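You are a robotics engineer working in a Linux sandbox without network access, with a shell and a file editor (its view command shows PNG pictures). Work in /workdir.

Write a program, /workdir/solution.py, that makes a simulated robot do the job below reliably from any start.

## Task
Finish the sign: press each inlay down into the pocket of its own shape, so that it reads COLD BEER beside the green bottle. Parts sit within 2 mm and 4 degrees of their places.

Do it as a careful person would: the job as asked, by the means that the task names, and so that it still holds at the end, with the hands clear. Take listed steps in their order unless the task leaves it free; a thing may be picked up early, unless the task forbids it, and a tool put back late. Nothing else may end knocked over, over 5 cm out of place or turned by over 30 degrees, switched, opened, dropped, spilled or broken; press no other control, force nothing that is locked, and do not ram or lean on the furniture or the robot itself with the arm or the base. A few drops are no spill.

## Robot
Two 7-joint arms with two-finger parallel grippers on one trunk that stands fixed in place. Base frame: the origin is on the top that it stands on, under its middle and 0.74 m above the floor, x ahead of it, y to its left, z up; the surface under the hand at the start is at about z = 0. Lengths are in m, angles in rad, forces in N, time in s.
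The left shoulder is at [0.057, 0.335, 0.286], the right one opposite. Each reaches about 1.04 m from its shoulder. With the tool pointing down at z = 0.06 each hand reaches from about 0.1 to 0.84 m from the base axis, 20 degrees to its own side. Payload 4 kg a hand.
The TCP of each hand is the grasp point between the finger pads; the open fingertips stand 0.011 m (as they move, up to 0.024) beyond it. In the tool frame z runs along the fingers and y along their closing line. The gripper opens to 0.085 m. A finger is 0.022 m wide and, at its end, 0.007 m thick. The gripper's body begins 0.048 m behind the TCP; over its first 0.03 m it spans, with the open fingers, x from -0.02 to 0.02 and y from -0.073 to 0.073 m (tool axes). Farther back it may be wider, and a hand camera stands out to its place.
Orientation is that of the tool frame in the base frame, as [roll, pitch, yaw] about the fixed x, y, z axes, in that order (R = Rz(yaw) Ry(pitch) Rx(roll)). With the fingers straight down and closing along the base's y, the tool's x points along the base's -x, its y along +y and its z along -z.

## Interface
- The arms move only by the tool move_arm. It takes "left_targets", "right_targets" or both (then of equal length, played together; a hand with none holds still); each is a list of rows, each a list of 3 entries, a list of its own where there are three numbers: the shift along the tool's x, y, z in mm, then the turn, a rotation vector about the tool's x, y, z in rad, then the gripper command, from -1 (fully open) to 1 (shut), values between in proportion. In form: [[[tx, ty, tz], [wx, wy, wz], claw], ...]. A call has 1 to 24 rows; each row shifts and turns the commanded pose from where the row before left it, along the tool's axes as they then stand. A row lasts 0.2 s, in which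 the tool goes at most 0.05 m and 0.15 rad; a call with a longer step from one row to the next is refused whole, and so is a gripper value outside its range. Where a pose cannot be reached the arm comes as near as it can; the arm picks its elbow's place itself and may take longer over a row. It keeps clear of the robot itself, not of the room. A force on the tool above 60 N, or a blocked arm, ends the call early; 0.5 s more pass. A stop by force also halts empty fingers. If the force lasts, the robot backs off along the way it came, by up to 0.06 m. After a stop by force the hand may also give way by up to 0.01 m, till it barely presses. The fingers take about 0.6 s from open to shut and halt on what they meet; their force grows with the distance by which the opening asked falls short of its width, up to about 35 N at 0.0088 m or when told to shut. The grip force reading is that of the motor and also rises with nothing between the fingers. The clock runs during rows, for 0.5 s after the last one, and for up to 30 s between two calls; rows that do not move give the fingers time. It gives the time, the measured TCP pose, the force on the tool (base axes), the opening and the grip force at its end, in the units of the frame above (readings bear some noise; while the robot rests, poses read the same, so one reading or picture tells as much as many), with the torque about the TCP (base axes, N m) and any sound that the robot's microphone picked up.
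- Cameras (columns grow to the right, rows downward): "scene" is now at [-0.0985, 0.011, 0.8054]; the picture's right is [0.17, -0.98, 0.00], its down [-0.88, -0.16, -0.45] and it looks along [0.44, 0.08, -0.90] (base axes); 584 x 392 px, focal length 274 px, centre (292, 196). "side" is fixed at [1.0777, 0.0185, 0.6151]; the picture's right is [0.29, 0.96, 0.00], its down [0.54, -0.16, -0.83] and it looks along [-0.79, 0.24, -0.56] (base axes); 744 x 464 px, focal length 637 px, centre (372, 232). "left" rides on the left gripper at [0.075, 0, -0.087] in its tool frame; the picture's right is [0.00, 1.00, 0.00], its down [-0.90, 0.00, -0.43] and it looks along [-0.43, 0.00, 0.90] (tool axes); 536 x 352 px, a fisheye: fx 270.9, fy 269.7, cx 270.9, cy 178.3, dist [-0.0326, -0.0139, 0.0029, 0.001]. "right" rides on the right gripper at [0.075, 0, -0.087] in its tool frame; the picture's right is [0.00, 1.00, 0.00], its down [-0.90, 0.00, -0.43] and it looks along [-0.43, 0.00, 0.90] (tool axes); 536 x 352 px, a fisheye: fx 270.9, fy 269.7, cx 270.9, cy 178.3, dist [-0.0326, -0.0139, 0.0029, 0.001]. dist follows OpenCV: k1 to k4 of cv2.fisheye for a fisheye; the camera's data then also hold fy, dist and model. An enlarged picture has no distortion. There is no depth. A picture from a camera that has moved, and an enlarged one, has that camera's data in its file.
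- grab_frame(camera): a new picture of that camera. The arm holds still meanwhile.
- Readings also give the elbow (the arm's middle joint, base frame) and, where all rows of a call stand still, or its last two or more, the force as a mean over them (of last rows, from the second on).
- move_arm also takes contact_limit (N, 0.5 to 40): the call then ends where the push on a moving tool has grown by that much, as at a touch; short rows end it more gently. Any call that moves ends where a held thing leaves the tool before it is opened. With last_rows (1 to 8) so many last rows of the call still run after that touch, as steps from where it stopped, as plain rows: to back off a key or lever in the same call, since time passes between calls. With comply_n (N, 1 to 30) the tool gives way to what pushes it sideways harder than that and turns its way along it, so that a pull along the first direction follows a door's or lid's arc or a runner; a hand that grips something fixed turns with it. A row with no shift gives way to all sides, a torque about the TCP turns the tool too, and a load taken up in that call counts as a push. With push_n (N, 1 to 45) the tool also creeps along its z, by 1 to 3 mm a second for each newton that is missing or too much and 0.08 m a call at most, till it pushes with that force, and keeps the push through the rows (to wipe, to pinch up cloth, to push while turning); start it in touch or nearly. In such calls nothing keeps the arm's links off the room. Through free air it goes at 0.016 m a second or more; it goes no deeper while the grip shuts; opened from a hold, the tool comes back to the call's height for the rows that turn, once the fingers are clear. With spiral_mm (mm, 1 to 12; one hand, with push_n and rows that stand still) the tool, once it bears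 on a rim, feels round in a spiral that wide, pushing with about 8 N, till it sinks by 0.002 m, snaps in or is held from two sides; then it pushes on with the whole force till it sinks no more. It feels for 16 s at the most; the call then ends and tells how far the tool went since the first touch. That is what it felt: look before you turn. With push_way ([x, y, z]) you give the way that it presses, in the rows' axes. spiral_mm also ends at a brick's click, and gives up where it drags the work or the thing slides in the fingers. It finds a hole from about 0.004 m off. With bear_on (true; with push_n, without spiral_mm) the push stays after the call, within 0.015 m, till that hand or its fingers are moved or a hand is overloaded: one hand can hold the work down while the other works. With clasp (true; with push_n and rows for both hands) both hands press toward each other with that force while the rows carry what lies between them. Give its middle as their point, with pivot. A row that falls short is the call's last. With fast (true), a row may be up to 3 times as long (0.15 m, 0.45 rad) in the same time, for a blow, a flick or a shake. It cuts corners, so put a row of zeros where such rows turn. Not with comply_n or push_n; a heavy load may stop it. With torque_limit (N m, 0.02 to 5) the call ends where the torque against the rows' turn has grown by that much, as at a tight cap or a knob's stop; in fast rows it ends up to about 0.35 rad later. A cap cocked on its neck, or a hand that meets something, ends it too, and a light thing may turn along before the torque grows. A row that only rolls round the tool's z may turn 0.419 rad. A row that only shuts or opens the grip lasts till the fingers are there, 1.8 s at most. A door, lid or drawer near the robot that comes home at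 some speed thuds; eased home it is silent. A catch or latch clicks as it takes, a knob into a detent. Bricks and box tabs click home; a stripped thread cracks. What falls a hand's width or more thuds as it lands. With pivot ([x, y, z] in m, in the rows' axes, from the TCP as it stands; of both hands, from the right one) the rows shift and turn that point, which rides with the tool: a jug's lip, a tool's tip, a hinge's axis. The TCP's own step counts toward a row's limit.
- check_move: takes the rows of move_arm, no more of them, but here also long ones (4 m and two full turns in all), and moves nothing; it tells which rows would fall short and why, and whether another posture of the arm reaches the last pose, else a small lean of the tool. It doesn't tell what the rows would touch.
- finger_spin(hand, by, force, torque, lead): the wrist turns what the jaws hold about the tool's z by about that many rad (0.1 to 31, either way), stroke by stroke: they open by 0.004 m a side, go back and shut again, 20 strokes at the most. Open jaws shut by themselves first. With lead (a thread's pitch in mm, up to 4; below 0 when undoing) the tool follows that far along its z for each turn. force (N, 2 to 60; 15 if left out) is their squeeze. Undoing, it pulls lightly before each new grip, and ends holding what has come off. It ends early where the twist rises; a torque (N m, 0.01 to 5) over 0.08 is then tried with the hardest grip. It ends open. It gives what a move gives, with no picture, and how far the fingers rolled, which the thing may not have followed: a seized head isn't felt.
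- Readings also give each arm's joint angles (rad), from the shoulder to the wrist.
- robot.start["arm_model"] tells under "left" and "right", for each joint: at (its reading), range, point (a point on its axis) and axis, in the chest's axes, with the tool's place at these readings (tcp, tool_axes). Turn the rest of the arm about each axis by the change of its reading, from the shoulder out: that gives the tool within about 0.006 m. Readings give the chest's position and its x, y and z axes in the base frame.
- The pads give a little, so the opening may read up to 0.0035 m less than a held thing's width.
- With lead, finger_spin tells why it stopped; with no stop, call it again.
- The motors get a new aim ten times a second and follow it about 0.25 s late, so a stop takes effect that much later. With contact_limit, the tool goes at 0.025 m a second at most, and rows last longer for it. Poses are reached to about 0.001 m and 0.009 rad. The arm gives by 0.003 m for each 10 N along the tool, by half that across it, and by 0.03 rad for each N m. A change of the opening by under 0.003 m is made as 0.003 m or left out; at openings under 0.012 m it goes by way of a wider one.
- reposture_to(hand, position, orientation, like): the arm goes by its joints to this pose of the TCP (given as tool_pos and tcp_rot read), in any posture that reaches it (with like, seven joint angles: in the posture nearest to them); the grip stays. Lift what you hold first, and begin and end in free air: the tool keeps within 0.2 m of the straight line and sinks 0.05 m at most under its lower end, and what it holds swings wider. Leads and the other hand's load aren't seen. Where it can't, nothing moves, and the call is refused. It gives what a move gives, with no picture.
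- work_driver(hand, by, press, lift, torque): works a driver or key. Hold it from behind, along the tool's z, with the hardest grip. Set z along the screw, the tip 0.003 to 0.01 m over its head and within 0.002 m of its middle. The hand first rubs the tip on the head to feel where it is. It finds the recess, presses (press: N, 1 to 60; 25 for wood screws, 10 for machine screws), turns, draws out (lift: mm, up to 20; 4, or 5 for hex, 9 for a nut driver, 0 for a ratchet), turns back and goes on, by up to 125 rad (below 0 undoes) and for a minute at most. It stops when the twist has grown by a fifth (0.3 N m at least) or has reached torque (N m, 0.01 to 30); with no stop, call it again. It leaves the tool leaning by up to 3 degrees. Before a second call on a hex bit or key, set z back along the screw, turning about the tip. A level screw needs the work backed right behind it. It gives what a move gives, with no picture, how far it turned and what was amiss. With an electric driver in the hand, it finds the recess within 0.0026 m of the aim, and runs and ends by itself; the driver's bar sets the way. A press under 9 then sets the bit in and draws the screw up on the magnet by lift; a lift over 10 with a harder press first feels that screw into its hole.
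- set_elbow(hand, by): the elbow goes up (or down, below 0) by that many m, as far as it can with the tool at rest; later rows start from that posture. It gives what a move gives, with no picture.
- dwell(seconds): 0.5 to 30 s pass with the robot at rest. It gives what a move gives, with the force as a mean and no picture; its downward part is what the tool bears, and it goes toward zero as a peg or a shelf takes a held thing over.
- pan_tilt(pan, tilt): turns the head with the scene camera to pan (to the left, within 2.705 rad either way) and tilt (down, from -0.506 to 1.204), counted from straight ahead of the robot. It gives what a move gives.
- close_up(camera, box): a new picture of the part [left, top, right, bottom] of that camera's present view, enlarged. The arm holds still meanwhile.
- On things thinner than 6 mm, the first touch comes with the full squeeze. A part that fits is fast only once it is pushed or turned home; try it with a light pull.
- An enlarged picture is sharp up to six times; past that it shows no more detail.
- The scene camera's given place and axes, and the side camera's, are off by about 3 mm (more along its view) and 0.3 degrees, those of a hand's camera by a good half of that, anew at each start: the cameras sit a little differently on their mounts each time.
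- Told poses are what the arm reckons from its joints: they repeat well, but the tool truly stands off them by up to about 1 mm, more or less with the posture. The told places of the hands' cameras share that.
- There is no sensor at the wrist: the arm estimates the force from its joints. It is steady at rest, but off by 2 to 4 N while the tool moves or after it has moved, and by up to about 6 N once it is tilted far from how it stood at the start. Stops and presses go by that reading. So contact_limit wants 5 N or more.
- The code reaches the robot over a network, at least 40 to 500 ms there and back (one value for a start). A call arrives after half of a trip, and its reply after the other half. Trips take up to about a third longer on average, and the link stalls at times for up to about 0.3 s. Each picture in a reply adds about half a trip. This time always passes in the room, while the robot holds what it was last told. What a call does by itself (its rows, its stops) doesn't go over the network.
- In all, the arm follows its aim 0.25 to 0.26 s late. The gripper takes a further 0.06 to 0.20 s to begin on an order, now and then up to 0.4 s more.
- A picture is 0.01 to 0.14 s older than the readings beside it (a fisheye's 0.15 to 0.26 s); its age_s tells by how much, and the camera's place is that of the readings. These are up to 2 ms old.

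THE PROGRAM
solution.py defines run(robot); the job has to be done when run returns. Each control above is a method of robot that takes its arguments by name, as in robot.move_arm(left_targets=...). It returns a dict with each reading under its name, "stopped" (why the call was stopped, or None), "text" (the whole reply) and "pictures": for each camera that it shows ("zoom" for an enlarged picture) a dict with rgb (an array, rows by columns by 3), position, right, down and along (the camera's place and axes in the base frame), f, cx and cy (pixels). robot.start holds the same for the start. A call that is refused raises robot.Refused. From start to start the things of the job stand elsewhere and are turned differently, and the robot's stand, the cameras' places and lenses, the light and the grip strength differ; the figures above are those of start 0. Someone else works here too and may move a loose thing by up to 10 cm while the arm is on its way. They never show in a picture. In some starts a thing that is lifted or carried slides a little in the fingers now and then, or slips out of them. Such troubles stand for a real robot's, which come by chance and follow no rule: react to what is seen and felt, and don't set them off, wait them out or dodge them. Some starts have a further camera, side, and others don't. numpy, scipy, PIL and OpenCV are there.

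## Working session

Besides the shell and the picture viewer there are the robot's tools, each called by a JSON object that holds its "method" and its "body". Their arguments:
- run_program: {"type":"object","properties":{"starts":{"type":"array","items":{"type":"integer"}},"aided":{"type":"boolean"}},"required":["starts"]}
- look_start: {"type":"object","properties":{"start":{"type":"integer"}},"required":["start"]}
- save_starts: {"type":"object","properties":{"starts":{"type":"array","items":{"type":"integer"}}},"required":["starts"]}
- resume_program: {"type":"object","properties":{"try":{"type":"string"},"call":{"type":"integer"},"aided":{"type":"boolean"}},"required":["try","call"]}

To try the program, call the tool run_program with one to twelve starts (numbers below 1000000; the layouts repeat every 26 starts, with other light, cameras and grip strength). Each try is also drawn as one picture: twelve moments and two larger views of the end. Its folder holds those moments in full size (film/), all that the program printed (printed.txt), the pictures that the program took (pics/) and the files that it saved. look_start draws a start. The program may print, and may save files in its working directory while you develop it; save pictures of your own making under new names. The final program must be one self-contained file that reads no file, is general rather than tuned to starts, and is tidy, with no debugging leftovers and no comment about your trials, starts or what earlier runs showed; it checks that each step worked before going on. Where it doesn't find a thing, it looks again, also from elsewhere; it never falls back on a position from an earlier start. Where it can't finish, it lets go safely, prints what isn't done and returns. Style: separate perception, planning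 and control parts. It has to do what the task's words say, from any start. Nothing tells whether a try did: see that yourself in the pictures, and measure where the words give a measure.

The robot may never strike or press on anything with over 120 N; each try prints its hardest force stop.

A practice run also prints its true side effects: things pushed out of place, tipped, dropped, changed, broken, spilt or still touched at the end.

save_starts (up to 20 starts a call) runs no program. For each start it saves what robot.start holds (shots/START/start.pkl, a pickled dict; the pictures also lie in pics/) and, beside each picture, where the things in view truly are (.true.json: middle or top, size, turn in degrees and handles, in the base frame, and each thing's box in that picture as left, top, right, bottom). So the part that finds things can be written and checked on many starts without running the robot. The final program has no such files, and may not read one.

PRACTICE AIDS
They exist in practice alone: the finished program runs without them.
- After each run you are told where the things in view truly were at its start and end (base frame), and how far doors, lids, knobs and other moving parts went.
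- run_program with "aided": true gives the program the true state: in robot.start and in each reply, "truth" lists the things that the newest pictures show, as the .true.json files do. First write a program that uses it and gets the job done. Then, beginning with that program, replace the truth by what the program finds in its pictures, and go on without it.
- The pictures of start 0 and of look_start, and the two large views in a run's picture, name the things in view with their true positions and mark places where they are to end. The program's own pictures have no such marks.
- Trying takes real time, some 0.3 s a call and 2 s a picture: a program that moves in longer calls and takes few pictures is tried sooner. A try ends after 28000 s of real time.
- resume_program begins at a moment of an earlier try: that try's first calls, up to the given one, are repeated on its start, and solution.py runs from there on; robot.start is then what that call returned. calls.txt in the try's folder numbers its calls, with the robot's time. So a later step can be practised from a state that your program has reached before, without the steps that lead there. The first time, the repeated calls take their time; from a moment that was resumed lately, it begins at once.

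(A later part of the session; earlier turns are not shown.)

{"method": "run_program", "body": {"starts": [27,33,34,35,36,37,38,26,28,29]}}

```text
start 27: the program ran to its end; ended at 369 s after 203 calls; force stops 0; side effects: none; picture: runs/014_start27/film.png
truly, at the start (base frame, m): letter-c inlay middle [0.455, 0.226, 0.009], turned 136.0 degrees; letter-o inlay middle [0.131, -0.109, 0.009], turned 78.0 degrees; letter-l inlay middle [0.388, 0.31, 0.009], turned 97.0 degrees; letter-d inlay middle [0.412, -0.048, 0.009], turned -128.0 degrees; letter-b inlay middle [0.271, 0.353, 0.009], turned -30.0 degrees; letter-e inlay middle [0.487, -0.019, 0.009], turned 161.0 degrees; letter-e inlay middle [0.433, 0.131, 0.009], turned -161.0 degrees; letter-r inlay middle [0.393, -0.199, 0.009], turned 12.0 degrees; bottle-shaped inlay middle [0.117, 0.216, 0.009], turned 52.0 degrees; sign board middle [0.285, 0.13, 0.009], turned 90.0 degrees
truly, at the end (base frame, m): letter-c inlay middle [0.249, 0.025, 0.021], turned 90.0 degrees; letter-o inlay middle [0.249, 0.077, 0.021], turned 90.0 degrees; letter-l inlay middle [0.249, 0.13, 0.021], turned 90.0 degrees; letter-d inlay middle [0.249, 0.182, 0.021], turned 90.0 degrees; letter-b inlay middle [0.321, 0.025, 0.021], turned 90.0 degrees; letter-e inlay middle [0.321, 0.077, 0.021], turned 90.0 degrees; letter-e inlay middle [0.321, 0.129, 0.021], turned 90.0 degrees; letter-r inlay middle [0.321, 0.182, 0.021], turned 90.0 degrees; bottle-shaped inlay middle [0.285, 0.236, 0.021], turned 90.0 degrees; handle hoop middle [0.185, -0.448, 0.041], turned 0.0 degrees
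] sup 0.95 #38
   pocket bottle [-0.4  0.4 -0.4  0.6 -1.6  1.6] sup 0.99 #39
   fit bottle [ 0.1  0.1  0.5 -1.4 -0.6 -1. ] sup 0.96 #40
   lined [ 0.1  0.  20.4 -2.8  2.4  1.5] held [ 0.2  0.3 -0.4  0.8 -4.8 -1. ]
   press 10 [-0.2 -0.2 12.2  1.2  2.4  0.5] F [1.6, -0.8, 1.7] gap 0.0339
   press 20 [ 0.1 -0.3 12.   2.2  2.4  0.5] F [1.3, -1.4, 2.3] gap 0.0339
   fit bottle [ 0.1 -0.1 -0.5  4.7 -1.3  1.3] sup 0.99 #41
PLAN t=247 right ('D', 1, 0) cost 1.5 at [411. -49.  18.] tilt 0.00 room 11.5
   fit D [-0.  0. -0.  0. -0. -0.] sup 0.99 #43
   fit D [-0.3 -0.2  0.1  0.6 -1.7  1.6] sup 0.89 #44
   pocket D [-0.3  0.1 -0.4 -0.1  0.1  0.7] sup 0.99 #45
   fit D [ 0.2  0.1  0.4 -3.2 -0.5  0.2] sup 0.96 #46
   lined [-0.2 -0.2 20.2 -0.4 -0.7 -0.7] held [-0.7  0.1 -0.3  2.1  2.5 -1.8]
   press 10 [ 0.2 -0.3 12.4 -0.4 -0.7  1.3] F [0.0, -1.9, 0.3] gap 0.0381
   press 20 [ 0.3 -0.4 12.4 -0.4 -0.7  1.3] F [-0.2, -1.7, 1.1] gap 0.0381
   fit D [ 0.  -0.2  0.3 -0.1  3.2 -1.1] sup 1.00 #47
PLAN t=284 right ('B', 0, 0) cost 0.0 at [272. 353.  18.] tilt 0.00 room 11.5
   fit B [ 0.   0.  -0.  -0.2  0.3  0.2] sup 1.00 #49
   fit B [-0.7 -0.1 -0.5  1.1 -8.5 -1.2] sup 0.99 #50
   pocket B [-0.3 -0.4 -0.2 -0.1  0.7  1.9] sup 0.97 #51
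   fit B [ 0.2 -0.   0.   0.7 -3.3 -0.3] sup 0.98 #52
   lined [-0.3  0.6 20.  -3.7 -3.5 -0.3] held [  0.1  -0.2   0.6  -1.8 -11.8   1.4]
   press 10 [  0.   -0.1  11.5  -3.7 -12.5  -2.3] F [1.0, -0.5, 1.6] gap 0.048
   press 20 [ -0.1  -0.2  11.5  -3.7 -12.5  -2.3] F [0.3, 0.1, 1.1] gap 0.048
   fit B [-0.5 -0.   0.2 -0.6  0.7 -1.8] sup 1.00 #53
PLAN t=328 left ('L', 1, 0) cost 1.5 at [389. 311.  17.] tilt 0.06 room 11.5
   fit L [-0.   0.  -0.   0.2 -0.6 -0.1] sup 1.00 #55
   fit L [ 1.9 -0.8  2.  -5.6  3.7 -8.3] sup 0.80 #56
   pocket L [ 1.  -0.8 -0.6 -0.1 -0.2  1.3] sup 0.97 #57
   fit L [-0.2  0.1  0.   0.6  0.2 -0.3] sup 0.87 #58
   lined [ 0.4  0.3 20.3  7.1 -1.4  2.2] held [ 1.3 -1.5 -2.1 -3.9  8.   8.6]
   press 10 [ 0.5  0.  12.9  6.1  2.6  2.3] F [-1.2, -0.2, 2.8] gap 0.0381
   press 20 [ 0.4 -0.1 12.7  1.1  5.7  0.3] F [-0.4, 0.2, 2.9] gap 0.0381
   fit L [ 0.4  0.4  0.1 -2.1 10.1 -2.9] sup 1.00 #59
   found #60 [('bottle', 292, 239, 18, 90, 0.0), ('E', 328, 130, 19, 90, 0.0), ('E', 328, 78, 19, 90, 0.01), ('B', 327, 25, 19, 90, 0.0), ('R', 327, 184, 19, 90, 0.0), ('D', 255, 184, 19, 90, 0.0), ('O', 255, 78, 19, 90, 0.0), ('C', 255, 25, 19, 90, 0.0), ('L', 255, 131, 18, 89, 0.0)]
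All inlays are in their pockets.
clock 368.0 cpu 24

start 33: the program ran to its end; ended at 386 s after 198 calls; force stops 0; side effects: none; picture: runs/014_start33/film.png
truly, at the start (base frame, m): letter-c inlay middle [0.41, 0.154, 0.009], turned 104.0 degrees; letter-o inlay middle [0.122, 0.06, 0.009], turned -83.0 degrees; letter-l inlay middle [0.449, 0.269, 0.009], turned 137.0 degrees; letter-d inlay middle [0.338, -0.143, 0.009], turned 166.0 degrees; letter-b inlay middle [0.37, 0.347, 0.009], turned -124.0 degrees; letter-e inlay middle [0.302, -0.065, 0.009], turned -176.0 degrees; letter-e inlay middle [0.484, 0.18, 0.009], turned 136.0 degrees; letter-r inlay middle [0.175, -0.156, 0.009], turned 74.0 degrees; bottle-shaped inlay middle [0.236, 0.326, 0.009], turned 105.0 degrees; sign board middle [0.285, 0.13, 0.009], turned 90.0 degrees
truly, at the end (base frame, m): letter-c inlay middle [0.249, 0.026, 0.021], turned 90.0 degrees; letter-o inlay middle [0.249, 0.077, 0.021], turned -90.0 degrees; letter-l inlay middle [0.249, 0.13, 0.021], turned 90.0 degrees; letter-d inlay middle [0.249, 0.182, 0.021], turned 90.0 degrees; letter-b inlay middle [0.321, 0.026, 0.021], turned 91.0 degrees; letter-e inlay middle [0.321, 0.077, 0.021], turned 90.0 degrees; letter-e inlay middle [0.321, 0.13, 0.021], turned 90.0 degrees; letter-r inlay middle [0.321, 0.182, 0.021], turned 90.0 degrees; bottle-shaped inlay middle [0.286, 0.236, 0.021], turned 90.0 degrees; handle hoop middle [0.185, -0.448, 0.041], turned 0.0 degrees
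L [-1.4 -1.1 -0.4 -0.1  0.1  2.4] sup 0.93 #38
   fit L [-0.1 -0.2 -0.  -0.1  3.   0.2] sup 0.93 #39
   lined [-0.4 -0.4 20.2  2.2 -2.  -0.3] held [-0.2 -0.7 -1.4  1.4 21.1 -1.9]
   press 10 [-0.4 -0.2 13.1  2.2 -2.  -0.3] F [0.8, 0.4, 3.1] gap 0.048
   press 20 [-0.4 -0.2 11.9 -2.9  2.  -1.4] F [-1.1, 0.1, 0.7] gap 0.048
   fit L [ 0.5 -0.6  0.5  1.  -2.7 -0.4] sup 1.00 #40
PLAN t=276 left ('O', 0, 0) cost 0.0 at [123.  60.  18.] tilt 0.00 room 11.5
   fit O [ 0.   0.  -0.  -0.1 -0.  -0. ] sup 1.00 #42
   fit O [ 0.5 -1.3  0.4  0.2 -6.8 -1.8] sup 0.90 #43
   pocket O [-1.3 -1.4 -0.2 -0.3  0.2  1.4] sup 0.73 #44
   fit O [ 0.2  0.3 -0.2  0.1 -1.2 -0.4] sup 0.97 #45
   lined [-0.2  0.1 20.3 -3.   3.8 -1.5] held [-0.4 -1.  -0.2 -0.3 -8.   2.2]
   press 10 [-0.2  0.6 12.  -1.   3.8 -1.5] F [-0.5, 2.3, 2.3] gap 0.048
   press 20 [-0.3  0.5 11.8 -3.   3.8 -1.5] F [-0.7, 2.6, 1.7] gap 0.048
   fit O [-0.6  0.4  0.  -1.2 -4.5 -0.8] sup 0.99 #46
PLAN t=309 right ('D', 0, 3.141592653589793) cost 0.0 at [ 339. -142.   18.] tilt 0.00 room 11.5
   fit D [ 0. -0.  0.  0. -0. -0.] sup 0.99 #48
   fit D [-0.2  0.2  0.4  2.   7.3  2.5] sup 0.80 #49
   pocket D [-0.5  0.5 -0.2 -0.5  0.4  0. ] sup 0.99 #50
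   fit D [-0.1  0.2 -0.2  1.   8.3  1. ] sup 0.75 #51
   lined [-0.1 -0.2 20.4 -1.  -1.8 -2.1] held [  0.3  -0.3  -0.1   3.1 -15.6  -3.4]
   press 10 [-0.3 -0.1 12.6 -0.   0.2 -0. ] F [0.3, -1.1, 1.2] gap 0.048
   press 20 [ 0.3 -0.1 12.  -0.  -1.8 -2. ] F [0.6, -1.3, 1.6] gap 0.048
   fit D [ 0.5 -0.2  0.2  0.7  0.3 -3.7] sup 0.99 #52
PLAN t=344 right ('bottle', 0, 0) cost 0.0 at [235. 326.  18.] tilt 0.00 room 11.5
   fit bottle [-0.   0.  -0.  -0.  -0.1  0. ] sup 0.98 #54
   fit bottle [ 0.1 -0.3 -1.7 20.3  0.1 -0.9] sup 0.94 #55
   pocket bottle [-0.2  0.5 -0.4  1.2 -2.  -0.2] sup 0.99 #56
   fit bottle [ 0.1  0.3  0.3 -0.4 -0.4  0.9] sup 0.96 #57
   lined [-0.2 -0.6 19.4  0.6 -2.9  0.7] held [  1.   -0.2   1.6   0.3 -24.9  -0.1]
   press 10 [ 0.  -0.5 11.9  4.6 -3.9  0.7] F [-1.7, -2.4, 1.2] gap 0.034
   press 20 [ 0.2 -0.5 11.8  2.6 -2.9  0.7] F [-0.9, -1.7, 1.3] gap 0.034
   fit bottle [-0.1 -0.7 -0.6  6.8 -1.  -6.8] sup 0.99 #58
   found #59 [('E', 327, 132, 19, 90, 0.01), ('E', 327, 79, 19, 89, 0.01), ('B', 327, 27, 19, 91, 0.01), ('R', 327, 185, 19, 90, 0.0), ('bottle', 292, 240, 19, 89, 0.0), ('D', 255, 185, 19, 90, 0.01), ('O', 254, 79, 19, 90, 0.0), ('C', 255, 27, 19, 90, 0.0), ('L', 255, 132, 19, 90, 0.0)]
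All inlays are in their pockets.
clock 385.6 cpu 20

start 34: the program ran to its end; ended at 384 s after 217 calls; force stops 0; side effects: none; picture: runs/014_start34/film.png
truly, at the start (base frame, m): letter-c inlay middle [0.486, 0.219, 0.009], turned -75.0 degrees; letter-o inlay middle [0.197, -0.079, 0.009], turned -75.0 degrees; letter-l inlay middle [0.489, 0.34, 0.009], turned 26.0 degrees; letter-d inlay middle [0.464, -0.15, 0.009], turned -58.0 degrees; letter-b inlay middle [0.405, 0.273, 0.009], turned -7.0 degrees; letter-e inlay middle [0.429, -0.013, 0.009], turned -90.0 degrees; letter-e inlay middle [0.423, 0.077, 0.009], turned 35.0 degrees; letter-r inlay middle [0.332, -0.131, 0.009], turned 9.0 degrees; bottle-shaped inlay middle [0.104, 0.196, 0.009], turned 91.0 degrees; sign board middle [0.285, 0.13, 0.009], turned 90.0 degrees
truly, at the end (base frame, m): letter-c inlay middle [0.25, 0.026, 0.021], turned 90.0 degrees; letter-o inlay middle [0.249, 0.078, 0.021], turned -90.0 degrees; letter-l inlay middle [0.25, 0.13, 0.021], turned 90.0 degrees; letter-d inlay middle [0.249, 0.182, 0.021], turned 90.0 degrees; letter-b inlay middle [0.322, 0.026, 0.021], turned 91.0 degrees; letter-e inlay middle [0.322, 0.13, 0.021], turned 90.0 degrees; letter-e inlay middle [0.322, 0.078, 0.021], turned 90.0 degrees; letter-r inlay middle [0.321, 0.181, 0.021], turned 90.0 degrees; bottle-shaped inlay middle [0.285, 0.236, 0.021], turned 90.0 degrees; handle hoop middle [0.185, -0.448, 0.041], turned 0.0 degrees
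 first touch: [-0.0003, -0.0017, -0.0016]']
   press 20 [ -1.3  -0.   10.5 -12.8 -13.2   5.4] F [-0.2, 0.0, -0.6] gap 0.0481
   fit O [-1.4  0.3  0.  -1.4 -2.4  5.2] sup 1.00 #40
PLAN t=262 right ('B', 0, 0) cost 0.0 at [405. 273.  18.] tilt 0.00 room 11.5
   fit B [-0.  -0.   0.   0.1 -0.6 -0.2] sup 1.00 #42
   fit B [ 0.7 -0.8 -4.8  0.1 39.6 -0.9] sup 0.98 #43
   pocket B [-0.8 -0.8 -0.2 -0.1  0.9  0.3] sup 0.95 #44
   fit B [ 0.1  0.4  0.2  0.2 -3.6  0. ] sup 0.97 #45
   lined [-0.1 -0.7 20.1  2.  -2.8 -5.5] held [-1.7 -0.4  4.9 -0.3 36.   0.9]
   press 10 [-0.4 -0.4 16.9  0.8 -6.8 -5.5] F [-1.5, -0.7, -0.6] gap 0.0481
   !! 299.3 ['the right tool went since the first touch: [0.0004, 0.001, -0.0006]', 'stopped in row 4 (right hand): it sank and bears again, or is held from two sides; the commanded pose is now the measured one']
   press 20 [ 1.6 -0.3  5.2 17.9  0.3 16.1] F [-1.5, 1.2, -2.1] gap 0.0481
   fit B [-0.1 -0.   0.1 -0.1  1.3 12. ] sup 1.00 #46
PLAN t=305 right ('C', 0, 0) cost 0.0 at [486. 219.  18.] tilt 0.00 room 11.5
   fit C [-0.  -0.   0.   0.1  0.   0.1] sup 0.99 #48
   fit C [  0.5  -0.2   0.3  -1.  -10.5   0.1] sup 0.99 #49
   pocket C [-0.7 -0.9  0.  -0.7  0.2  1.3] sup 0.90 #50
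   fit C [-0.1  0.   0.4 -0.3 -3.6 -0.4] sup 0.98 #51
   lined [-0.6 -0.1 19.9 -3.2 -2.3 -2.9] held [ -0.4  -0.2  -0.4   1.3 -14.1   0.3]
   press 10 [-0.2 -0.1 12.   1.  -6.3 -3. ] F [-1.9, 0.2, -0.7] gap 0.0481
   press 20 [ 0.1 -0.1  9.6 -4.2 -0.3 -0.9] F [-1.2, 0.0, 1.8] gap 0.0481
   fit C [-0.3 -0.3 -0.  -1.7 -2.  -1.9] sup 0.99 #52
PLAN t=347 left ('L', 0, 3.141592653589793) cost 0.0 at [490. 339.  18.] tilt 0.00 room 11.5
   fit L [-0.  -0.  -0.   0.2  0.2 -0.1] sup 1.00 #54
   fit L [ -1.2   1.2   0.7   1.1 -70.2   0.6] sup 0.67 #55
   pocket L [-1.2  0.2  0.1 -0.2 -0.6  2.7] sup 0.94 #56
   fit L [-0.5 -0.5 -1.7 -0.5 32.5  0.6] sup 0.75 #57
   lined [-0.  -0.1 19.4 -2.7  0.9  2.6] held [-1.6 -0.6  0.7  0.6 37.7 -1.2]
   press 10 [-1.  -1.   9.4 -2.7  0.9  2.6] F [1.0, 1.3, 2.2] gap 0.0481
   press 20 [-0.7 -0.7  8.4  1.5  4.9  2.5] F [-1.3, 1.3, 2.4] gap 0.0481
   fit L [ 1.1 -0.1 -0.1  2.1 -6.4  2.2] sup 0.96 #58
   found #59 [('E', 328, 132, 19, 90, 0.01), ('E', 329, 80, 19, 90, 0.01), ('B', 328, 27, 19, 91, 0.01), ('R', 328, 184, 19, 90, 0.0), ('D', 255, 185, 19, 90, 0.01), ('bottle', 292, 240, 19, 90, 0.0), ('O', 255, 80, 19, 90, 0.0), ('C', 255, 27, 19, 90, 0.0), ('L', 256, 133, 19, 90, 0.0)]
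All inlays are in their pockets.
clock 384.0 cpu 23

start 35: the program ran to its end; ended at 347 s after 211 calls; force stops 0; side effects: none; picture: runs/014_start35/film.png
truly, at the start (base frame, m): letter-c inlay middle [0.467, 0.251, 0.009], turned 71.0 degrees; letter-o inlay middle [0.125, -0.1, 0.009], turned 51.0 degrees; letter-l inlay middle [0.458, 0.36, 0.009], turned 97.0 degrees; letter-d inlay middle [0.476, -0.128, 0.009], turned -145.0 degrees; letter-b inlay middle [0.362, 0.347, 0.009], turned -62.0 degrees; letter-e inlay middle [0.478, 0.028, 0.009], turned 157.0 degrees; letter-e inlay middle [0.421, 0.164, 0.009], turned -51.0 degrees; letter-r inlay middle [0.361, -0.102, 0.009], turned -20.0 degrees; bottle-shaped inlay middle [0.24, 0.32, 0.009], turned 99.0 degrees; sign board middle [0.285, 0.13, 0.009], turned 90.0 degrees
truly, at the end (base frame, m): letter-c inlay middle [0.249, 0.026, 0.021], turned 90.0 degrees; letter-o inlay middle [0.249, 0.078, 0.021], turned 90.0 degrees; letter-l inlay middle [0.248, 0.13, 0.021], turned 90.0 degrees; letter-d inlay middle [0.249, 0.182, 0.021], turned 90.0 degrees; letter-b inlay middle [0.321, 0.027, 0.021], turned 90.0 degrees; letter-e inlay middle [0.321, 0.078, 0.021], turned 90.0 degrees; letter-e inlay middle [0.321, 0.131, 0.021], turned 90.0 degrees; letter-r inlay middle [0.321, 0.182, 0.021], turned 90.0 degrees; bottle-shaped inlay middle [0.284, 0.237, 0.021], turned 90.0 degrees; handle hoop middle [0.185, -0.448, 0.041], turned 0.0 degrees
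   0.1  3. ] sup 0.91 #41
   fit C [-0.3  0.1 -0.4  0.6 -6.9  0.2] sup 0.88 #42
   lined [ 0.2  0.3 19.7 -2.   2.7 -2. ] held [  0.5  -1.5   0.1   0.4 -11.2  -1.2]
   press 10 [-0.2 -0.1 12.1 -2.  -6.3 -1. ] F [0.1, -1.0, 1.6] gap 0.0481
   press 20 [-0.3 -0.2 12.  -2.  -4.3  0. ] F [-0.5, -0.3, 1.7] gap 0.0481
   fit C [-0.1 -0.1  0.3 -3.  -1.2  2.7] sup 0.99 #43
PLAN t=248 left ('L', 0, 0) cost 0.0 at [459. 360.  18.] tilt 0.00 room 11.5
   fit L [ 0.   0.   0.   0.1 -0.4  0.1] sup 1.00 #45
   fit L [  0.4  -1.2  -0.3  -1.4 -16.1   1.7] sup 0.88 #46
   pocket L [-0.2 -2.  -0.1 -0.3 -0.1  4.8] sup 0.86 #47
   fit L [-0.  -0.1  0.1 -0.   2.6  0.2] sup 0.94 #48
   lined [ 0.1  0.2 20.9  4.5  1.6 -3. ] held [  0.2  -1.3   0.9   1.4 -17.5  -2. ]
   press 10 [ 0.1  0.2 11.9 -2.7 -1.4 -3.9] F [1.0, -0.3, 1.3] gap 0.0481
   press 20 [-0.3  0.3 10.2 -6.7  1.6 -2.8] F [-0.4, -1.7, 0.1] gap 0.0481
   fit L [ -0.    0.6   0.3  13.8 -10.6   2.2] sup 1.00 #49
PLAN t=282 right ('bottle', 0, 0) cost 0.0 at [239. 320.  19.] tilt 0.00 room 11.5
   fit bottle [-0.   0.  -0.  -0.  -0.3  0. ] sup 0.98 #51
   fit bottle [ 0.1 -0.   0.5  2.1 -0.1 -2.2] sup 0.96 #52
   pocket bottle [ 0.3  0.1 -0.2 -0.3 -0.7  2.9] sup 0.97 #53
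   fit bottle [-0.2  0.2  0.2  1.9 -0.1  0.5] sup 0.95 #54
   lined [ 0.1  0.7 20.  -0.6 -5.1  0.5] held [-0.3  0.2 -0.4  0.2 -6.   1.7]
   press 10 [ 0.4  0.5 12.   4.4 -5.1  0.5] F [-0.5, 0.6, 1.0] gap 0.034
   press 20 [ 0.4  0.5 12.   4.4 -5.1  0.5] F [-0.4, 0.5, 0.9] gap 0.034
   fit bottle [ 0.4  0.3 -0.2  4.1 -5.8 -1. ] sup 0.99 #55
PLAN t=315 right ('D', 0, 0) cost 0.0 at [ 476. -129.   19.] tilt 0.01 room 11.5
   fit D [-0.   0.   0.  -0.2  0.  -0.1] sup 0.86 #57
   fit D [ -1.   -0.2   0.7   0.5 -11.   -1.6] sup 0.86 #58
   pocket D [-0.7 -0.5  0.3  0.1  0.8 -0.1] sup 0.88 #59
   fit D [ 0.4  0.5  0.1 -0.3 -5.2 -0.2] sup 0.94 #60
   lined [ 0.   0.1 19.9 -1.5 -1.   1.2] held [  1.    0.2  -0.8  -0.2 -16.2   1.8]
   press 10 [ 0.2  0.1 12.   1.6 -3.   2.2] F [-1.8, 1.1, 2.1] gap 0.0481
   press 20 [-0.   0.1 11.7  1.6 -3.   2.2] F [-1.5, 0.2, 2.4] gap 0.0481
   fit D [ 0.4  0.2  0.  -1.7 -2.6  1.1] sup 1.00 #61
   found #62 [('E', 328, 79, 19, 90, 0.01), ('E', 327, 132, 19, 90, 0.01), ('B', 327, 26, 19, 90, 0.01), ('D', 254, 185, 19, 91, 0.01), ('R', 327, 185, 19, 90, 0.0), ('bottle', 291, 241, 18, 90, 0.0), ('O', 254, 79, 19, 90, 0.0), ('C', 254, 25, 19, 90, 0.0), ('L', 254, 132, 18, 89, 0.0)]
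All inlays are in their pockets.
clock 346.4 cpu 25

start 36: the program ran to its end; ended at 298 s after 192 calls; force stops 0; side effects: none; picture: runs/014_start36/film.png
truly, at the start (base frame, m): letter-c inlay middle [0.423, 0.25, 0.009], turned -130.0 degrees; letter-o inlay middle [0.146, 0.047, 0.009], turned 43.0 degrees; letter-l inlay middle [0.44, 0.353, 0.009], turned -152.0 degrees; letter-d inlay middle [0.48, -0.087, 0.009], turned 149.0 degrees; letter-b inlay middle [0.319, 0.346, 0.009], turned -178.0 degrees; letter-e inlay middle [0.416, 0.106, 0.009], turned 84.0 degrees; letter-e inlay middle [0.41, -0.043, 0.009], turned 90.0 degrees; letter-r inlay middle [0.305, -0.11, 0.009], turned 170.0 degrees; bottle-shaped inlay middle [0.218, 0.361, 0.009], turned 46.0 degrees; sign board middle [0.285, 0.13, 0.009], turned 90.0 degrees
truly, at the end (base frame, m): letter-c inlay middle [0.249, 0.026, 0.021], turned 90.0 degrees; letter-o inlay middle [0.248, 0.078, 0.021], turned 90.0 degrees; letter-l inlay middle [0.248, 0.13, 0.021], turned 90.0 degrees; letter-d inlay middle [0.249, 0.182, 0.021], turned 90.0 degrees; letter-b inlay middle [0.32, 0.026, 0.021], turned 90.0 degrees; letter-e inlay middle [0.321, 0.078, 0.021], turned 90.0 degrees; letter-e inlay middle [0.32, 0.13, 0.021], turned 90.0 degrees; letter-r inlay middle [0.321, 0.182, 0.021], turned 90.0 degrees; bottle-shaped inlay middle [0.285, 0.237, 0.021], turned 90.0 degrees; handle hoop middle [0.185, -0.448, 0.041], turned 0.0 degrees
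 -0.6  0.6  0.3 -6. ] sup 0.98 #38
   fit L [-0.3 -0.5  0.2 -0.2  1.3  0.1] sup 0.93 #39
   lined [-0.1  0.  20.2 -0.2  2.  -3.1] held [  1.9  -1.2  -0.1   1.3 -24.7  -1.4]
   press 10 [ 0.   0.1 11.7 -3.4  1.  -4. ] F [-2.4, -1.6, 0.5] gap 0.0481
   press 20 [ 0.3  0.  11.2 -1.4  5.  -5.1] F [-1.6, -1.3, 0.1] gap 0.0481
   fit L [ 0.1  0.4  0.4  5.9 -6.9 -0.7] sup 1.00 #40
PLAN t=199 left ('B', 0, 0) cost 0.0 at [319. 346.  18.] tilt 0.00 room 11.5
   fit B [ 0. -0.  0.  0.  0. -0.] sup 1.00 #42
   fit B [-0.5 -1.  -0.2 -4.5 -4.5  7.2] sup 0.85 #43
   pocket B [-2.1 -0.7 -0.3  0.   0.8 -4. ] sup 0.97 #44
   fit B [ 0.6  0.2 -0.1 -3.1 -0.5  5.5] sup 0.93 #45
   lined [ 0.9  0.5 20.4 -1.   0.1 -5.8] held [ -0.1  -0.7   0.8   7.6  -1.1 -12.6]
   press 10 [ 0.5  0.6 11.3 -1.  -1.9 -5.8] F [-2.3, -1.6, -0.1] gap 0.0484
   press 20 [ 0.4  0.6 11.  -1.   0.1 -5.8] F [-2.0, -1.6, -1.4] gap 0.0484
   fit B [-0.1  0.6 -0.2  1.6  1.5 -9.2] sup 1.00 #46
PLAN t=233 right ('D', 0, 3.141592653589793) cost 0.0 at [480. -86.  18.] tilt 0.00 room 11.5
   fit D [-0.  -0.  -0.   0.1  0.  -0. ] sup 0.99 #48
   fit D [-0.3  0.6  0.7 -0.  -8.7  0.9] sup 0.76 #49
   pocket D [-0.1  0.1 -0.3 -0.  -0.1 -2.8] sup 0.98 #50
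   fit D [-0.2 -0.2  0.1  1.1 -9.8  0. ] sup 0.80 #51
   lined [-0.2  0.1 20.1  4.7 -2.3 -1.4] held [-0.9 -0.4 -0.1  1.1 11.5 -0.9]
   press 10 [ 0.8 -0.1 12.7  4.7 -2.3 -1.4] F [0.0, -0.1, 1.2] gap 0.0481
   press 20 [ 0.8 -0.3 12.4  4.7 -2.3 -3.4] F [0.5, -0.6, 2.0] gap 0.0481
   fit D [ 0.2 -0.4  0.  -3.3  4.2 -2.2] sup 1.00 #52
PLAN t=264 right ('bottle', 0, 0) cost 0.0 at [217. 361.  18.] tilt 0.00 room 11.5
   fit bottle [-0.   0.  -0.  -0.  -0.1  0. ] sup 0.95 #54
   fit bottle [ 0.3 -0.1 -0.1  8.5  0.5  0.4] sup 0.96 #55
   pocket bottle [-0.  -0.  -0.6  0.3 -1.9 -3.3] sup 0.99 #56
   fit bottle [ 0.1  0.1  0.2 -1.1  0.5  0.1] sup 0.95 #57
   lined [ 0.2 -0.3 20.1 -2.   2.4 -3.5] held [-0.3 -0.4  0.5 -1.  -5.3 -0.5]
   press 10 [ 0.2  0.4 11.8  7.   1.4  0.5] F [-0.1, -0.7, 1.4] gap 0.0341
   press 20 [ 0.7  0.1 11.8  7.   1.4  0.5] F [-0.1, -1.5, 1.7] gap 0.0341
   fit bottle [ 0.4  0.  -0.2  5.  -5.  -0.6] sup 1.00 #58
   found #59 [('bottle', 291, 240, 19, 90, 0.0), ('E', 326, 131, 19, 91, 0.01), ('E', 326, 79, 19, 90, 0.01), ('B', 326, 27, 19, 90, 0.01), ('R', 327, 185, 19, 89, 0.0), ('D', 254, 185, 19, 90, 0.01), ('O', 253, 80, 19, 90, 0.0), ('C', 254, 26, 19, 91, 0.0), ('L', 254, 132, 19, 90, 0.0)]
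All inlays are in their pockets.
clock 297.7 cpu 22

start 37: the program ran to its end; ended at 352 s after 122 calls; force stops 0; side effects: none; picture: runs/014_start37/film.png
truly, at the start (base frame, m): letter-c inlay middle [0.51, 0.197, 0.009], turned -138.0 degrees; letter-o inlay middle [0.308, -0.132, 0.009], turned 67.0 degrees; letter-l inlay middle [0.431, 0.346, 0.009], turned 139.0 degrees; letter-d inlay middle [0.448, -0.157, 0.009], turned 155.0 degrees; letter-b inlay middle [0.426, 0.269, 0.009], turned 57.0 degrees; letter-e inlay middle [0.468, 0.035, 0.009], turned 113.0 degrees; letter-e inlay middle [0.469, 0.115, 0.009], turned -24.0 degrees; letter-r inlay middle [0.401, -0.066, 0.009], turned 14.0 degrees; bottle-shaped inlay middle [0.251, 0.349, 0.009], turned 90.0 degrees; sign board middle [0.285, 0.13, 0.009], turned 90.0 degrees
truly, at the end (base frame, m): letter-c inlay middle [0.51, 0.197, 0.009], turned -138.0 degrees; letter-o inlay middle [0.308, -0.132, 0.009], turned 67.0 degrees; letter-l inlay middle [0.431, 0.346, 0.009], turned 139.0 degrees; letter-d inlay middle [0.448, -0.157, 0.009], turned 155.0 degrees; letter-b inlay middle [0.426, 0.269, 0.009], turned 57.0 degrees; letter-e inlay middle [0.468, 0.035, 0.009], turned 113.0 degrees; letter-e inlay middle [0.469, 0.115, 0.009], turned -24.0 degrees; letter-r inlay middle [0.401, -0.066, 0.009], turned 14.0 degrees; bottle-shaped inlay middle [0.251, 0.349, 0.009], turned 90.0 degrees; handle hoop middle [0.185, -0.448, 0.041], turned 0.0 degrees
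the left camera does not find the board
the left camera does not find the board
the left camera does not find the board
the left camera does not find the board
the left camera does not find the board
the left camera does not find the board
the left camera does not find the board
the left camera does not find the board
the left camera does not find the board
the left camera does not find the board
Not done: C, O, L, D, B, E, E, R, bottle
clock 351.8 cpu 29

start 38: the program ran to its end; ended at 418 s after 214 calls; force stops 0; side effects: none; picture: runs/014_start38/film.png
truly, at the start (base frame, m): letter-c inlay middle [0.434, 0.178, 0.009], turned 32.0 degrees; letter-o inlay middle [0.191, -0.067, 0.009], turned 67.0 degrees; letter-l inlay middle [0.497, 0.354, 0.009], turned -148.0 degrees; letter-d inlay middle [0.426, -0.016, 0.009], turned -8.0 degrees; letter-b inlay middle [0.308, 0.341, 0.009], turned 176.0 degrees; letter-e inlay middle [0.504, -0.041, 0.009], turned 20.0 degrees; letter-e inlay middle [0.45, 0.071, 0.009], turned -15.0 degrees; letter-r inlay middle [0.335, -0.18, 0.009], turned -42.0 degrees; bottle-shaped inlay middle [0.17, 0.258, 0.009], turned -3.0 degrees; sign board middle [0.285, 0.13, 0.009], turned 90.0 degrees
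truly, at the end (base frame, m): letter-c inlay middle [0.249, 0.026, 0.021], turned 90.0 degrees; letter-o inlay middle [0.249, 0.078, 0.021], turned 90.0 degrees; letter-l inlay middle [0.249, 0.129, 0.021], turned 90.0 degrees; letter-d inlay middle [0.249, 0.182, 0.021], turned 90.0 degrees; letter-b inlay middle [0.32, 0.026, 0.021], turned 91.0 degrees; letter-e inlay middle [0.32, 0.129, 0.021], turned 90.0 degrees; letter-e inlay middle [0.321, 0.077, 0.021], turned 90.0 degrees; letter-r inlay middle [0.321, 0.181, 0.021], turned 90.0 degrees; bottle-shaped inlay middle [0.285, 0.236, 0.021], turned 90.0 degrees; handle hoop middle [0.185, -0.448, 0.041], turned 0.0 degrees
-0. ]
   press 10 [-0.4 -0.1 12.2 -0.1  1.2  3.4] F [-3.1, 1.4, 1.6] gap 0.048
   press 20 [-0.5 -0.2 12.1 -0.1 -0.8  3.4] F [-2.8, 0.7, 0.2] gap 0.048
   fit E [-0.6 -0.6  0.2 -0.  -3.4  3.2] sup 1.00 #43
PLAN t=303 left ('E', 0, 0) cost 0.0 at [505. -41.  18.] tilt 0.00 room 11.5
   fit E [ 0.  0. -0. -0.  0.  0.] sup 1.00 #45
   fit E [ -1.7  -0.6   0.4  -0.1 -18.6   0.6] sup 0.94 #46
   pocket E [-1.8 -2.  -0.2 -0.2  0.5  0.1] sup 0.86 #47
   fit E [ 0.4  0.2  0.4  0.4  3.7 -0.2] sup 0.98 #48
   lined [-0.1  0.3 19.7 -1.1  1.6  0.9] held [  1.2  -0.4  -1.   -0.3 -14.9  -0.4]
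   press 10 [ 0.  -0.4 12.2 -5.1 -3.4 -1.1] F [0.3, 0.3, 2.7] gap 0.048
   press 20 [ 0.  -0.1 12.2 -3.1 -1.4 -0.1] F [1.8, 1.0, 1.2] gap 0.048
   fit E [-0.5 -0.   0.2 -0.7 -8.6 -0.5] sup 1.00 #49
PLAN t=340 left ('L', 0, 0) cost 0.0 at [498. 355.  18.] tilt 0.00 room 11.5
   fit L [-0.   0.   0.   0.2 -1.4  0.2] sup 0.97 #51
   fit L [ -1.5  -0.2  -0.1  -2.  -12.3   3.6] sup 0.99 #52
   pocket L [-1.8 -2.  -0.1  0.2 -0.   0.1] sup 0.97 #53
   fit L [-0.4 -0.3  0.2 -0.2  9.4  0.6] sup 0.99 #54
   lined [-0.3 -0.3 20.4  2.2 -1.9  1.6] held [ 2.5 -0.6  0.   2.2  0.1 -4.2]
   press 10 [-0.8 -0.5 12.2 -2.  -4.9 -0.4] F [1.3, 0.9, 3.5] gap 0.048
   press 20 [-0.8 -0.5 12.2 -2.  -4.9  1.6] F [1.3, 0.6, 3.2] gap 0.048
   fit L [-0.6 -0.5  0.2  5.3 -8.7  7.7] sup 1.00 #55
PLAN t=376 left ('B', 0, 0) cost 1.2 at [308. 342.  18.] tilt 0.00 room 11.5
   fit B [ 0.  0. -0.  0. -0.  0.] sup 1.00 #57
   fit B [  0.2  -0.4  -0.3   2.5 -14.8  -2. ] sup 0.91 #58
   pocket B [-1.9 -2.1 -0.1 -0.5  0.2  1.5] sup 0.86 #59
   fit B [-0.3  0.1 -0.4  0.5  1.4 -0.3] sup 0.96 #60
   lined [ 0.   0.  19.4 -5.  -3.7 -0.5] held [ -0.2  -0.4   1.3  -2.6 -15.5   2.8]
   press 10 [-0.1 -0.2 16.  -5.  -3.7 -0.5] F [1.0, 1.9, 3.7] gap 0.048
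   !! 406.3 ['the left tool went since the first touch: [-0.0021, 0.0009, -0.0045]', 'stopped in row 4 (left hand): it sank and bears again, or is held from two sides; the commanded pose is now the measured one']
   press 20 [  1.    1.5  11.  -11.8 -13.8  12.5] F [2.2, 0.7, 2.3] gap 0.048
   fit B [ 0.1  1.5 -0.1 -1.7  1.2 10. ] sup 1.00 #61
   found #62 [('E', 327, 130, 19, 90, 0.01), ('E', 327, 78, 19, 90, 0.01), ('bottle', 291, 239, 19, 90, 0.0), ('B', 326, 25, 19, 91, 0.01), ('R', 327, 184, 19, 90, 0.0), ('D', 254, 184, 19, 90, 0.01), ('O', 254, 79, 19, 90, 0.0), ('C', 254, 26, 19, 90, 0.0), ('L', 254, 130, 19, 90, 0.0)]
All inlays are in their pockets.
clock 417.8 cpu 28

start 26: the program ran to its end; ended at 311 s after 200 calls; force stops 0; side effects: none; picture: runs/014_start26/film.png
truly, at the start (base frame, m): letter-c inlay middle [0.441, 0.232, 0.009], turned 100.0 degrees; letter-o inlay middle [0.13, -0.121, 0.009], turned -149.0 degrees; letter-l inlay middle [0.52, 0.311, 0.009], turned 1.0 degrees; letter-d inlay middle [0.471, -0.124, 0.009], turned -55.0 degrees; letter-b inlay middle [0.443, 0.314, 0.009], turned -107.0 degrees; letter-e inlay middle [0.451, 0.065, 0.009], turned -164.0 degrees; letter-e inlay middle [0.434, 0.15, 0.009], turned 101.0 degrees; letter-r inlay middle [0.319, -0.094, 0.009], turned -93.0 degrees; bottle-shaped inlay middle [0.259, 0.317, 0.009], turned -91.0 degrees; sign board middle [0.285, 0.13, 0.009], turned 90.0 degrees
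truly, at the end (base frame, m): letter-c inlay middle [0.25, 0.026, 0.021], turned 90.0 degrees; letter-o inlay middle [0.249, 0.078, 0.021], turned -90.0 degrees; letter-l inlay middle [0.249, 0.131, 0.021], turned 90.0 degrees; letter-d inlay middle [0.25, 0.182, 0.021], turned 90.0 degrees; letter-b inlay middle [0.321, 0.026, 0.021], turned 90.0 degrees; letter-e inlay middle [0.322, 0.13, 0.021], turned 90.0 degrees; letter-e inlay middle [0.322, 0.078, 0.021], turned 90.0 degrees; letter-r inlay middle [0.322, 0.182, 0.021], turned 90.0 degrees; bottle-shaped inlay middle [0.286, 0.236, 0.021], turned 90.0 degrees; handle hoop middle [0.185, -0.448, 0.041], turned 0.0 degrees

   fit C [-0.2  0.3 -0.  -2.1 -5.2  2.2] sup 0.98 #39
   lined [-0.   0.1 19.8 -3.6  6.1  6.4] held [ -0.5  -0.7  -0.    5.1 -12.2  -5. ]
   press 10 [-0.5 -0.2 11.9 -3.6  6.1  6.4] F [0.9, -0.4, 1.0] gap 0.048
   press 20 [-0.7 -0.3 11.1 -3.6  6.1  6.4] F [0.1, -0.9, 0.5] gap 0.048
   fit C [-0.2 -0.1  0.1 -1.8 -6.3  3.7] sup 0.99 #40
PLAN t=212 left ('L', 0, 3.141592653589793) cost 0.0 at [522. 311.  18.] tilt 0.00 room 11.5
   fit L [-0.  -0.  -0.1 -0.3  3.1 -0.7] sup 0.99 #42
   fit L [ -0.4  -0.7   1.4  -1.1 -48.4   6.4] sup 0.77 #43
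   pocket L [ 1.4 -0.1 -0.2 -0.4 -0.   1. ] sup 0.95 #44
   fit L [ 0.9 -0.1 -0.2 -0.6 73.5 -2. ] sup 0.90 #45
   lined [-0.   0.1 20.   4.1  7.1  0.5] held [  0.9   0.9  -1.3  -1.9 -30.1  -4.3]
   press 10 [-0.8 -0.1 11.9  2.1  7.1  0.4] F [-0.3, -0.8, 1.2] gap 0.048
   press 20 [-0.2 -0.4 10.6 -1.1 11.1  2.4] F [-0.6, -0.9, 0.8] gap 0.048
   fit L [  0.3  -0.    0.3  -4.9 -15.2   4.5] sup 1.00 #46
PLAN t=244 right ('bottle', 0, 0) cost 0.0 at [260. 317.  18.] tilt 0.00 room 11.5
   fit bottle [ 0.   0.  -0.   0.   0.2  0. ] sup 0.97 #48
   fit bottle [ 0.2  0.4  0.   5.6 -0.7 -1.1] sup 0.96 #49
   pocket bottle [ 0.4 -0.2 -0.6  0.6 -1.  -0.5] sup 0.98 #50
   fit bottle [-0.2 -0.2  0.3  0.7 -1.   0. ] sup 0.96 #51
   lined [-0.3 -0.2 19.6  1.6  4.9  2.2] held [-0.  -0.   0.2  1.7 -4.2  1.1]
   press 10 [-0.2 -0.3 12.2  1.6  4.9  2.2] F [0.7, -2.3, 1.7] gap 0.0341
   press 20 [-0.  -0.3 12.1  1.6  4.9  2.2] F [0.7, -1.3, 1.0] gap 0.0341
   fit bottle [ 0.4 -0.4 -0.1  1.7 -8.1  1.7] sup 0.99 #52
PLAN t=280 right ('D', 0, 3.141592653589793) cost 0.0 at [ 473. -124.   18.] tilt 0.00 room 11.5
   fit D [ 0.  -0.   0.   0.6 -0.1 -0.3] sup 0.95 #54
   fit D [ -1.    0.2   0.8   5.8 -26.9   1.6] sup 0.80 #55
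   pocket D [ 0.1  0.1 -0.1 -0.1  0.4 -0.6] sup 0.99 #56
   fit D [ 0.2  0.4 -0.1 -0.4 -6.  -0.9] sup 0.76 #57
   lined [ 0.1  0.2 20.2 -9.1  3.7  0.7] held [-1.5 -0.5  0.5  5.4 30.9 -0.7]
   press 10 [ 0.6  0.2 13.4 -9.1  3.7  0.7] F [-0.3, -1.7, 1.0] gap 0.048
   press 20 [ 0.9 -0.1 10.8 -7.1  0.7  0.6] F [-0.4, -0.3, -0.8] gap 0.048
   fit D [-0.4  0.   0.1 -1.2 -5.1 -0.4] sup 0.98 #58
   found #59 [('E', 329, 132, 19, 90, 0.01), ('E', 329, 79, 19, 90, 0.01), ('B', 329, 26, 19, 90, 0.01), ('bottle', 294, 240, 19, 90, 0.0), ('R', 329, 185, 19, 90, 0.0), ('D', 256, 184, 19, 90, 0.01), ('O', 255, 80, 19, 90, 0.0), ('C', 256, 26, 19, 90, 0.0), ('L', 256, 132, 18, 90, 0.0)]
All inlays are in their pockets.
clock 310.9 cpu 19

start 28: the program ran to its end; ended at 354 s after 216 calls; force stops 0; side effects: none; picture: runs/014_start28/film.png
truly, at the start (base frame, m): letter-c inlay middle [0.443, 0.191, 0.009], turned -107.0 degrees; letter-o inlay middle [0.262, -0.132, 0.009], turned 15.0 degrees; letter-l inlay middle [0.466, 0.3, 0.009], turned -110.0 degrees; letter-d inlay middle [0.427, 0.033, 0.009], turned -167.0 degrees; letter-b inlay middle [0.337, 0.327, 0.009], turned 160.0 degrees; letter-e inlay middle [0.504, 0.056, 0.009], turned 11.0 degrees; letter-e inlay middle [0.424, 0.116, 0.009], turned 117.0 degrees; letter-r inlay middle [0.425, -0.06, 0.009], turned -59.0 degrees; bottle-shaped inlay middle [0.156, 0.283, 0.009], turned 164.0 degrees; sign board middle [0.285, 0.13, 0.009], turned 90.0 degrees
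truly, at the end (base frame, m): letter-c inlay middle [0.249, 0.025, 0.021], turned 90.0 degrees; letter-o inlay middle [0.25, 0.077, 0.021], turned 90.0 degrees; letter-l inlay middle [0.25, 0.13, 0.021], turned 90.0 degrees; letter-d inlay middle [0.249, 0.181, 0.021], turned 90.0 degrees; letter-b inlay middle [0.322, 0.025, 0.021], turned 90.0 degrees; letter-e inlay middle [0.321, 0.129, 0.021], turned 90.0 degrees; letter-e inlay middle [0.321, 0.077, 0.021], turned 90.0 degrees; letter-r inlay middle [0.321, 0.182, 0.021], turned 90.0 degrees; bottle-shaped inlay middle [0.285, 0.235, 0.021], turned 90.0 degrees; handle hoop middle [0.185, -0.448, 0.041], turned 0.0 degrees
7 rad; another posture of the arm reaches the last pose)
   no route right
   check: right hand would fall short: row 7, 8, 9, 10 (row 7: the arm would meet the other arm; short by 0.008 m and 0.035 rad; another posture of the arm reaches the last pose)
   no route right
   check: right hand would fall short: row 6, 7, 8, 9, 10 (row 6: the arm would meet the robot's body; short by 0.007 m and 0.017 rad; another posture of the arm reaches the last pose)
   no route right
   check: right hand would fall short: row 7, 9 (row 7: the arm would meet the other arm; short by 0.003 m and 0.0 rad; another posture of the arm reaches the last pose)
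   no route right
   check: right hand would fall short: row 7, 8, 9 (row 7: the arm would meet the robot's body; short by 0.003 m and 0.017 rad; another posture of the arm reaches the last pose)
   no route right
   check: right hand would fall short: row 6, 7, 8, 9, 10 (row 6: the arm would meet the robot's body; short by 0.006 m and 0.017 rad; another posture of the arm reaches the last pose)
   no route right
   check: right hand would fall short: row 7, 8, 9, 10 (row 7: the arm would meet the robot's body; short by 0.027 m and 0.052 rad; another posture of the arm reaches the last pose)
   no route right
   check: right hand would fall short: row 7, 8, 9, 10 (row 7: the arm would meet the robot's body; short by 0.006 m and 0.017 rad; another posture of the arm reaches the last pose)
   no route right
PLAN t=303 right ('bottle', 2, 0) cost 4.2 at [156. 282.  19.] tilt 0.00 room 11.5
   fit bottle [-0.   0.  -0.  -0.1 -3.2 -0.1] sup 1.00 #54
   fit bottle [ -0.7   0.1  -0.2   1.8  -0.8 -12.8] sup 1.00 #55
   pocket bottle [-0.  -0.3 -0.3  0.9 -2.4 -0.6] sup 0.97 #56
   fit bottle [ 0.5  0.5  0.3  0.8 -0.5 -0.3] sup 0.98 #57
   lined [ 0.1 -0.2 19.9  3.7  6.6 -5.9] held [-0.3 -0.4 -0.7 -0.7 -4.6 13.2]
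   press 10 [ 0.2  0.3 16.5  4.7  7.6 -6.1] F [-1.7, -2.2, 0.6] gap 0.0137
   !! 343.4 ['the right tool went since the first touch: [0.0, -0.0008, -0.0022]']
   press 20 [-0.5  0.7 10.   1.8 -2.5 -3.5] F [-0.4, 1.2, 0.4] gap 0.0137
   fit bottle [-0.3 -0.  -0.1 -0.8 -3.   3. ] sup 0.99 #58
   found #59 [('E', 328, 79, 19, 90, 0.01), ('E', 328, 131, 19, 90, 0.01), ('bottle', 292, 239, 19, 90, 0.0), ('B', 329, 26, 19, 90, 0.01), ('D', 255, 184, 19, 90, 0.01), ('R', 329, 184, 19, 90, 0.0), ('O', 256, 78, 19, 90, 0.0), ('C', 255, 26, 19, 90, 0.0), ('L', 256, 131, 19, 90, 0.0)]
All inlays are in their pockets.
clock 353.8 cpu 20

start 29: the program ran to its end; ended at 390 s after 205 calls; force stops 0; side effects: none; picture: runs/014_start29/film.png
truly, at the start (base frame, m): letter-c inlay middle [0.5, 0.127, 0.009], turned -158.0 degrees; letter-o inlay middle [0.149, 0.011, 0.009], turned -99.0 degrees; letter-l inlay middle [0.426, 0.295, 0.009], turned 15.0 degrees; letter-d inlay middle [0.464, -0.138, 0.009], turned -6.0 degrees; letter-b inlay middle [0.355, 0.324, 0.009], turned -120.0 degrees; letter-e inlay middle [0.44, -0.03, 0.009], turned -55.0 degrees; letter-e inlay middle [0.422, 0.111, 0.009], turned -156.0 degrees; letter-r inlay middle [0.357, -0.149, 0.009], turned -161.0 degrees; bottle-shaped inlay middle [0.06, 0.212, 0.009], turned -122.0 degrees; sign board middle [0.285, 0.13, 0.009], turned 90.0 degrees
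truly, at the end (base frame, m): letter-c inlay middle [0.249, 0.026, 0.021], turned 90.0 degrees; letter-o inlay middle [0.249, 0.077, 0.021], turned -90.0 degrees; letter-l inlay middle [0.248, 0.129, 0.021], turned 90.0 degrees; letter-d inlay middle [0.249, 0.182, 0.021], turned 90.0 degrees; letter-b inlay middle [0.321, 0.025, 0.021], turned 90.0 degrees; letter-e inlay middle [0.321, 0.078, 0.021], turned 90.0 degrees; letter-e inlay middle [0.321, 0.129, 0.021], turned 90.0 degrees; letter-r inlay middle [0.321, 0.182, 0.021], turned 90.0 degrees; bottle-shaped inlay middle [0.284, 0.236, 0.021], turned 90.0 degrees; handle hoop middle [0.185, -0.448, 0.041], turned 0.0 degrees
ches the last pose)
   no route right
PLAN t=310 right ('D', 0, 3.141592653589793) cost 0.0 at [ 464. -138.   18.] tilt 0.00 room 11.5
   fit D [-0.   0.   0.   0.3 -1.1  0.3] sup 0.78 #48
   fit D [-0.5 -0.1  0.6  0.9  6.1  1.4] sup 0.77 #49
   pocket D [-0.   0.7 -0.2  0.3  0.1  1.2] sup 0.99 #50
   fit D [-0.2 -0.2  0.1 -0.1 -4.1 -0.5] sup 0.78 #51
   lined [-0.  -0.  20.5 -5.1 -5.1  1.7] held [-0.8  0.3 -0.1  0.8 -2.  -0.9]
   press 10 [-0.  -0.2 12.2 -5.1 -5.1  1.7] F [0.5, -0.3, 1.3] gap 0.0479
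   press 20 [ 0.4  0.1 11.5 -3.1 -5.1  1.7] F [0.5, -0.7, 0.2] gap 0.0479
   fit D [-0.   0.1  0.2 -2.5 -0.5 -2. ] sup 1.00 #52
   check: right hand would fall short: row 4, 5, 6, 7, 8, 9, 10, 11, 12, 13 (row 4: the arm would meet the robot's body; short by 0.012 m and 0.052 rad; another posture of the arm reaches the last pose)
   no route right
   check: right hand would fall short: row 7, 8, 9, 10, 11, 12, 13, 14, 15, 16, 17 (row 7: the arm would meet the robot's body; short by 0.031 m and 0.332 rad; another posture of the arm reaches the last pose)
   no route right
   check: right hand would fall short: row 4, 5, 6, 7, 8, 9, 10, 11, 12, 13 (row 4: the arm would meet the robot's body; short by 0.022 m and 0.122 rad; another posture of the arm reaches the last pose)
   no route right
   check: right hand would fall short: row 5, 6, 7, 8, 9, 10, 11, 12, 13, 14 (row 5: the arm would meet the robot's body; short by 0.028 m and 0.14 rad; another posture of the arm reaches the last pose)
   no route right
PLAN t=345 right ('bottle', 0, 3.141592653589793) cost 1.2 at [ 62. 213.  18.] tilt 0.00 room 11.5
   fit bottle [ 0.   0.  -0.  -0.1  0.3  0. ] sup 0.99 #54
   fit bottle [ -0.9  -2.2  -5.9 129.4  -6.9  -1.3] sup 0.89 #55
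   pocket bottle [-0.7  0.8  0.1 -0.4 -0.4  1.7] sup 0.96 #56
   fit bottle [ 0.3  0.4  0.1  3.9  0.9 -0.2] sup 0.91 #57
   lined [-0.1 -0.2 20.5  1.7 -0.3  1.2] held [ -2.1  -0.6   7.4  -5.8 135.3   2.3]
   press 10 [ 0.5 -0.  11.1  1.7 -0.3  1.2] F [-0.4, -1.0, 1.4] gap 0.034
   press 20 [ 0.6  0.1 10.9 -2.3 -1.3  1.5] F [0.3, -1.1, 1.4] gap 0.034
   fit bottle [ 0.2  0.7 -0.6 -6.5 -5.9  2.9] sup 0.99 #58
   found #59 [('E', 329, 79, 19, 90, 0.01), ('E', 328, 131, 19, 90, 0.01), ('R', 329, 184, 19, 90, 0.0), ('B', 328, 26, 19, 90, 0.01), ('D', 255, 185, 19, 90, 0.01), ('bottle', 292, 240, 19, 90, 0.0), ('O', 255, 78, 19, 90, 0.0), ('C', 255, 26, 19, 90, 0.0), ('L', 255, 131, 19, 91, 0.0)]
All inlays are in their pockets.
clock 389.5 cpu 23
```

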